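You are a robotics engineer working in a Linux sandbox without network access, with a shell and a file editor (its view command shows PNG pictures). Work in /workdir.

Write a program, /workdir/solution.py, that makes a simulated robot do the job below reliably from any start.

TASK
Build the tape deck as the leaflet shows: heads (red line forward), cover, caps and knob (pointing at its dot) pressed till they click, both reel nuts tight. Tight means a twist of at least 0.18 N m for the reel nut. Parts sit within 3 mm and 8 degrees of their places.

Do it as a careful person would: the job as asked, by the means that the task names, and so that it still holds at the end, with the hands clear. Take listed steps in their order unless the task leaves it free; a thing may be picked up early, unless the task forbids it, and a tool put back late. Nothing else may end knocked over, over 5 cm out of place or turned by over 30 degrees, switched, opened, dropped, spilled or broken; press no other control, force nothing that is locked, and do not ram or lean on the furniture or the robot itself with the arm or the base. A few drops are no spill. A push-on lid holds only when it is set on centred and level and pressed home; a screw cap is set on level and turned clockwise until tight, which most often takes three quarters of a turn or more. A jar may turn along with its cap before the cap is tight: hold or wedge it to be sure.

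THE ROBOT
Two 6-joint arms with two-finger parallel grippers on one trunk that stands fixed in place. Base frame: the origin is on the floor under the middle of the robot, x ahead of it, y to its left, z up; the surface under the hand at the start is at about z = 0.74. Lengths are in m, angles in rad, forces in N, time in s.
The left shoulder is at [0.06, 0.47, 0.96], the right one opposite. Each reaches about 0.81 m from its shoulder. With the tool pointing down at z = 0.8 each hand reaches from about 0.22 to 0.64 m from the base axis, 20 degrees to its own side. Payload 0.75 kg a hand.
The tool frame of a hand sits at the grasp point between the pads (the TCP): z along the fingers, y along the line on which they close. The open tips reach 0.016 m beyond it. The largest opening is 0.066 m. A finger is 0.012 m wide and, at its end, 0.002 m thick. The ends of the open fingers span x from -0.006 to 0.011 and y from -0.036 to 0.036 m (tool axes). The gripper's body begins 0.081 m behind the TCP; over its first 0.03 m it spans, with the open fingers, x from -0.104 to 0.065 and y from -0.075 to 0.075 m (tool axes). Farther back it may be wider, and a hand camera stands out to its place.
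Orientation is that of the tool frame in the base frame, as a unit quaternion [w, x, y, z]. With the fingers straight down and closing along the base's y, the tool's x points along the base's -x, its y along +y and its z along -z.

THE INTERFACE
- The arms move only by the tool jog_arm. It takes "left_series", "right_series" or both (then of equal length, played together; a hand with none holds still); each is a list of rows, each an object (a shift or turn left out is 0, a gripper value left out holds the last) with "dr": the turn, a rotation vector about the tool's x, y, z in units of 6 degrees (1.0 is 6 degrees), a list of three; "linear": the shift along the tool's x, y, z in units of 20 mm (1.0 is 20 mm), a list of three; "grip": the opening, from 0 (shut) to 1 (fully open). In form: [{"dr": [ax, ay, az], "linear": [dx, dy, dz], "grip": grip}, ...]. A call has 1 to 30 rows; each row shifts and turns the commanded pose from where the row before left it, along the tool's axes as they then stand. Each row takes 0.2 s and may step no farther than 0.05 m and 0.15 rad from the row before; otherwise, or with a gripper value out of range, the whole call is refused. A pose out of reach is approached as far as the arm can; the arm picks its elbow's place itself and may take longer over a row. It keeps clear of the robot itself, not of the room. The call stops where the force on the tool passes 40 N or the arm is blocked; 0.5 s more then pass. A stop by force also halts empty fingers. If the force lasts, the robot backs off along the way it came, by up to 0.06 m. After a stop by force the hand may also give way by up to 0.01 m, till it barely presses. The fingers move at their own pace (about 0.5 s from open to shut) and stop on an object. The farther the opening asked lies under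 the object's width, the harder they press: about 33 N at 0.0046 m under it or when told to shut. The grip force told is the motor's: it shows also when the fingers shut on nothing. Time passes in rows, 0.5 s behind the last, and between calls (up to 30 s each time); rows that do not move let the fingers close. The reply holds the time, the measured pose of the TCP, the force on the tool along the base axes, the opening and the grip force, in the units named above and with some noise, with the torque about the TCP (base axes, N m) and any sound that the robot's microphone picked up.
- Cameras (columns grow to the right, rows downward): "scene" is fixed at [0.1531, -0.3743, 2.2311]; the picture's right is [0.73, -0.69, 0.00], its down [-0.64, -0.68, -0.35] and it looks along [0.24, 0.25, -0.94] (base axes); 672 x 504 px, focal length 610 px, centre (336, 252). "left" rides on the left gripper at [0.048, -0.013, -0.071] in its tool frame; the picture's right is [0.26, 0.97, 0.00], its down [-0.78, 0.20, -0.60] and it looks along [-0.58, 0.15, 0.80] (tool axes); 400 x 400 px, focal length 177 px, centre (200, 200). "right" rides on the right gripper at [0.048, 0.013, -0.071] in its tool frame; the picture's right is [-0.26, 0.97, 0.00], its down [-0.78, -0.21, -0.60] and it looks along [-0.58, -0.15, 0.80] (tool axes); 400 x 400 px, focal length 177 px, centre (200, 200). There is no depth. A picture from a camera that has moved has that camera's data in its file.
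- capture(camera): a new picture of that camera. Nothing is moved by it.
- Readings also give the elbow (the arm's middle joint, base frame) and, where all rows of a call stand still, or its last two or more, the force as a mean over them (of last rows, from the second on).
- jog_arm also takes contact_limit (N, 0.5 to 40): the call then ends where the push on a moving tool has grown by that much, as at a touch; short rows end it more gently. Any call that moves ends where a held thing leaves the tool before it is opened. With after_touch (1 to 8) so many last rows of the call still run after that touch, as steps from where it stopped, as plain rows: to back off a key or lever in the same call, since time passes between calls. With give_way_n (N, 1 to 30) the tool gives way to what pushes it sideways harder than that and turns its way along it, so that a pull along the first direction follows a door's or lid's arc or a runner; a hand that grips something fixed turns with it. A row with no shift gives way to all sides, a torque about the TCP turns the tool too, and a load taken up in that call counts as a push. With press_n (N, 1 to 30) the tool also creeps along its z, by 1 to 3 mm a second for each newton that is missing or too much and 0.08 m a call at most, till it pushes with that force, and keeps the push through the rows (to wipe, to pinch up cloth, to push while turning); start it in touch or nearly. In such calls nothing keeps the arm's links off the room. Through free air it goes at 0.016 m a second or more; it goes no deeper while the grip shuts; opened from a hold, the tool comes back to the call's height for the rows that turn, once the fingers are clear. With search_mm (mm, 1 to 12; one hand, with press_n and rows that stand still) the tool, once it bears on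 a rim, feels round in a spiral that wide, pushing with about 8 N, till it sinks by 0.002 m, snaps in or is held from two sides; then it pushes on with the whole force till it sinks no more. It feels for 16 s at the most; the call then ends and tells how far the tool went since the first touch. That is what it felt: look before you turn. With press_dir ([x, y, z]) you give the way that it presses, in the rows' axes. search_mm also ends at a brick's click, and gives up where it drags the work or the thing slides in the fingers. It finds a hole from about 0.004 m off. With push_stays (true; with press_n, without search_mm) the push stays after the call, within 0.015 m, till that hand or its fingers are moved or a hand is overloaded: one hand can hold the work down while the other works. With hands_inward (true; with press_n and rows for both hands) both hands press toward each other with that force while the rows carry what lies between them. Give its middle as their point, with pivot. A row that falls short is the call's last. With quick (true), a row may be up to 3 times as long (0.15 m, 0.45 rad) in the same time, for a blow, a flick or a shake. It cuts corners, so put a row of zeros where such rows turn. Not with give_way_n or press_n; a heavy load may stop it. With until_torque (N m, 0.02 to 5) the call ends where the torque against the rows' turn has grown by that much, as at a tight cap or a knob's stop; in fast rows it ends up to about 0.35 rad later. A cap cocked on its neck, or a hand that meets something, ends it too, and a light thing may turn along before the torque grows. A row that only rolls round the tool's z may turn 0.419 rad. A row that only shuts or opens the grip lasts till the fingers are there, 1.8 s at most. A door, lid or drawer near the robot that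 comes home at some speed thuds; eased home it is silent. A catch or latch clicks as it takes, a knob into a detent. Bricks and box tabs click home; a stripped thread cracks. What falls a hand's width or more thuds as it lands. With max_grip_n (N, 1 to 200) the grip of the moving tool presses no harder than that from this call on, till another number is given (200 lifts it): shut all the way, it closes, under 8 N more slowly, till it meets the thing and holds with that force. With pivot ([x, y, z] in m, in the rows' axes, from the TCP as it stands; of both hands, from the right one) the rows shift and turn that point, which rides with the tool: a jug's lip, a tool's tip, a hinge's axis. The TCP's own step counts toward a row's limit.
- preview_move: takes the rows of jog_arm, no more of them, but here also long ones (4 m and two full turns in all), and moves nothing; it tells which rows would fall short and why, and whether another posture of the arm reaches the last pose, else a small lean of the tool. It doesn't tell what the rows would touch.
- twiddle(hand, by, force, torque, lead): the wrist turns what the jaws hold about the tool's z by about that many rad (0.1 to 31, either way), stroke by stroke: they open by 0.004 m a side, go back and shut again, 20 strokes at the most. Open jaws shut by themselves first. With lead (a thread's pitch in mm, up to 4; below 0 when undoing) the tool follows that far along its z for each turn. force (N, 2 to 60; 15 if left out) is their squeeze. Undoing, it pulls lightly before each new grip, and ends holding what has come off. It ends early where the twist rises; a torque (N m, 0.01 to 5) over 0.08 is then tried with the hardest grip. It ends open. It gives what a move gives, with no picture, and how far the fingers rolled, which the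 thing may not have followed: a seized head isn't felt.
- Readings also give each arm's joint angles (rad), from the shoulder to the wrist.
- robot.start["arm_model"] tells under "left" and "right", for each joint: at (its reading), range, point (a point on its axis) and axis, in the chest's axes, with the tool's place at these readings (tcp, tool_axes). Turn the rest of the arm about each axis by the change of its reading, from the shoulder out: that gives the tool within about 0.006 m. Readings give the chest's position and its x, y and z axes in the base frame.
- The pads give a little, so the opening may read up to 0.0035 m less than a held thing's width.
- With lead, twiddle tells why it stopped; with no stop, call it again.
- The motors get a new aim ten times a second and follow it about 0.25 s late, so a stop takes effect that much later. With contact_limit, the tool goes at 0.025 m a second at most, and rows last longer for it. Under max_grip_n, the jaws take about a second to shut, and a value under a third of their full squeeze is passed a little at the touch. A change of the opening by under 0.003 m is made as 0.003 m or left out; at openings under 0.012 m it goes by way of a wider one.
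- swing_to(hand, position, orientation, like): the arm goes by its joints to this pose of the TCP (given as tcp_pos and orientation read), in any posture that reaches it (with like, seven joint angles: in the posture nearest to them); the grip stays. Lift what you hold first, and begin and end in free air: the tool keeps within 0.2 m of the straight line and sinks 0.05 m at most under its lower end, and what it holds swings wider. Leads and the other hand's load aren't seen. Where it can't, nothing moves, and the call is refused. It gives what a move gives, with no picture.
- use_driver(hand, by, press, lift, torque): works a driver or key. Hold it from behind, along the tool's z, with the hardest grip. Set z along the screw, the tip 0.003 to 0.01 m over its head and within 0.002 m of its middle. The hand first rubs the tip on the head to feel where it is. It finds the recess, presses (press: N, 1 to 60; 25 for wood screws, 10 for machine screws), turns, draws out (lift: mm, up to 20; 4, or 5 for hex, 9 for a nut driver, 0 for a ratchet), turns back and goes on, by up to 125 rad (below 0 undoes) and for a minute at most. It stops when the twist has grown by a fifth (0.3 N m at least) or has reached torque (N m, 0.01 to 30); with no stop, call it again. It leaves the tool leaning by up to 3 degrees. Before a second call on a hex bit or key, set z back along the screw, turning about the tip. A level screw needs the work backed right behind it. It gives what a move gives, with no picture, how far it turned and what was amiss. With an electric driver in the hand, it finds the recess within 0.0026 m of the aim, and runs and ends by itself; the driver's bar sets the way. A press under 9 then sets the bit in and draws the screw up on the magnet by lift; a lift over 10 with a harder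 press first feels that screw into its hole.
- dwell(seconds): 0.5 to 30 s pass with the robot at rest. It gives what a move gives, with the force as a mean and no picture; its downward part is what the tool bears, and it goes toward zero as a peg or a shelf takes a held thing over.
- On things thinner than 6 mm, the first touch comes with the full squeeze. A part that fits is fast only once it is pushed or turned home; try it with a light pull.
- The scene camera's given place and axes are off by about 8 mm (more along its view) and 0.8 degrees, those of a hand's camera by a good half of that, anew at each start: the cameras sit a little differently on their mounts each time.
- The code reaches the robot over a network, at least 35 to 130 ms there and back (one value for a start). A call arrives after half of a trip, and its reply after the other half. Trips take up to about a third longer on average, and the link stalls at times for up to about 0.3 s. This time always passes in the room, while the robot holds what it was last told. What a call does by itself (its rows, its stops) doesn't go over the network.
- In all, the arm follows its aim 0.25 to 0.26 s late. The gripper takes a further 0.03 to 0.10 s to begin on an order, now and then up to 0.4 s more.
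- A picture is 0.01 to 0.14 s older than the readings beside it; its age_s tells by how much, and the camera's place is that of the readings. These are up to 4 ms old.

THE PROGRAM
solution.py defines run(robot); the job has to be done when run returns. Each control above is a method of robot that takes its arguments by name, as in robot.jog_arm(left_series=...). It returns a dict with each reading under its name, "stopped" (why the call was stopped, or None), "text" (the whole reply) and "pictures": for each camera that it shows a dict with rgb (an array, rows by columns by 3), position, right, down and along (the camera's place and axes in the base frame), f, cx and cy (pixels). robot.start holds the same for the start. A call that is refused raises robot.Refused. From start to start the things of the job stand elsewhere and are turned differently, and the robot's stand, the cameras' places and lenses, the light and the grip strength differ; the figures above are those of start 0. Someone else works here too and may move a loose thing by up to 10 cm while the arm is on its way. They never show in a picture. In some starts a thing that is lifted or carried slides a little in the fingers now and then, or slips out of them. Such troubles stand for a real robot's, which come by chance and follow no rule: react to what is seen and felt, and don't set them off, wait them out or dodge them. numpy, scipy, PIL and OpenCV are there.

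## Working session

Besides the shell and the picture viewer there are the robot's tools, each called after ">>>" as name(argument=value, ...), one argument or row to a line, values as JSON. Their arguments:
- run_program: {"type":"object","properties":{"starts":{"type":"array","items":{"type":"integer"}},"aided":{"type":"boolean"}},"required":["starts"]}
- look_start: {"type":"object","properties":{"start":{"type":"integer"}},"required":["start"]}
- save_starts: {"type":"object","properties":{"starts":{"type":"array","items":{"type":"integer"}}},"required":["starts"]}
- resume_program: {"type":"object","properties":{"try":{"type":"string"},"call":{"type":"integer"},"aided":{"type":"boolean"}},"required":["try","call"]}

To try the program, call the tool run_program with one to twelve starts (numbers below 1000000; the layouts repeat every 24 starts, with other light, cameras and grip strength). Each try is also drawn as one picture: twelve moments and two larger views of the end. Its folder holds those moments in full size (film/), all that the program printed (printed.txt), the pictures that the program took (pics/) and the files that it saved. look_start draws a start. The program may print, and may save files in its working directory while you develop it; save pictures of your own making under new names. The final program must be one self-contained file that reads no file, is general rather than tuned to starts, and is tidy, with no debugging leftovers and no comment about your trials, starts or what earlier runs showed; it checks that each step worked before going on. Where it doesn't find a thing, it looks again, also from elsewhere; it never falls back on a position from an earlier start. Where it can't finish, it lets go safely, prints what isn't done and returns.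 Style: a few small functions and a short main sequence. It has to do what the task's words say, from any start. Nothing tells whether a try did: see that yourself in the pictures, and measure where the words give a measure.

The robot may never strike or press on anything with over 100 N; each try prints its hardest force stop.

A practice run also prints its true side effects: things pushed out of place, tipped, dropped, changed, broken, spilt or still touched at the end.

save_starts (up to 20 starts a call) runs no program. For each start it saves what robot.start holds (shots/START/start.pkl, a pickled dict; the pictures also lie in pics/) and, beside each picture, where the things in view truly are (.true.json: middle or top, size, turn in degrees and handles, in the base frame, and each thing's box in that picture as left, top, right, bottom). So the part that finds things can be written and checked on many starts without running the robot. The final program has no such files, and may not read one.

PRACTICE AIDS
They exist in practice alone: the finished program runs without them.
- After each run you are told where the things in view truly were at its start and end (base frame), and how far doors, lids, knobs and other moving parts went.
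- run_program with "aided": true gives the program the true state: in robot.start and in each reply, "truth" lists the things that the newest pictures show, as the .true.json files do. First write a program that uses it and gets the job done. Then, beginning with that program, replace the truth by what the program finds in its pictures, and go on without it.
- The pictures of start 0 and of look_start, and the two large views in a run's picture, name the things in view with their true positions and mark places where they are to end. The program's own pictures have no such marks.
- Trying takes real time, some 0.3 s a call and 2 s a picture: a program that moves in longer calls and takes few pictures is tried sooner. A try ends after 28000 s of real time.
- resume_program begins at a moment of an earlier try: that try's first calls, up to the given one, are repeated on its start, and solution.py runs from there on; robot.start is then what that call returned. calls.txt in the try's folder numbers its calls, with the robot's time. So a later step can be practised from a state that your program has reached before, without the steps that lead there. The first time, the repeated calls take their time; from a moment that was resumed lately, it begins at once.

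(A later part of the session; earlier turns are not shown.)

View /workdir/dev/end059.png

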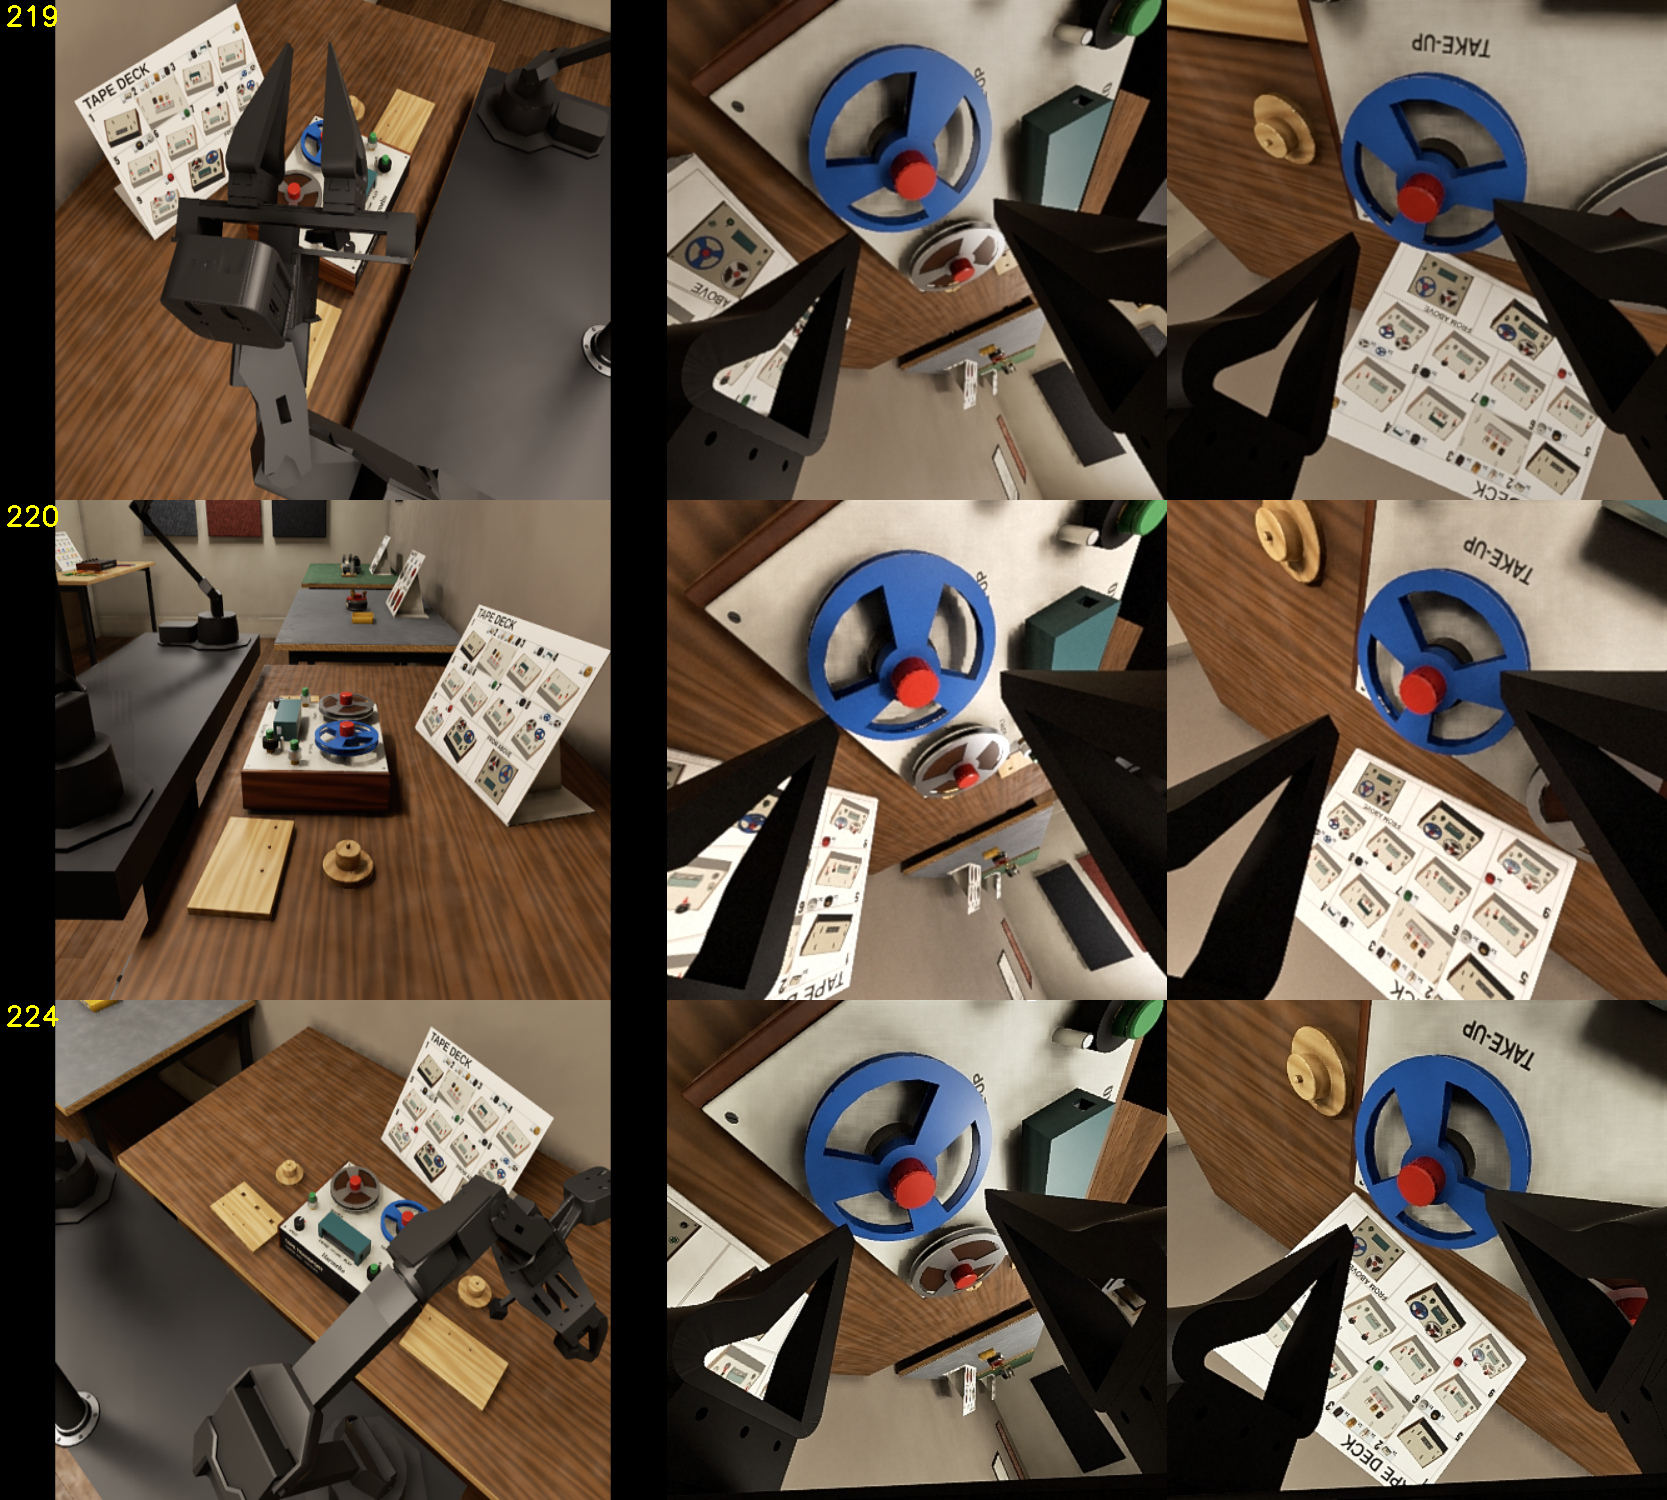

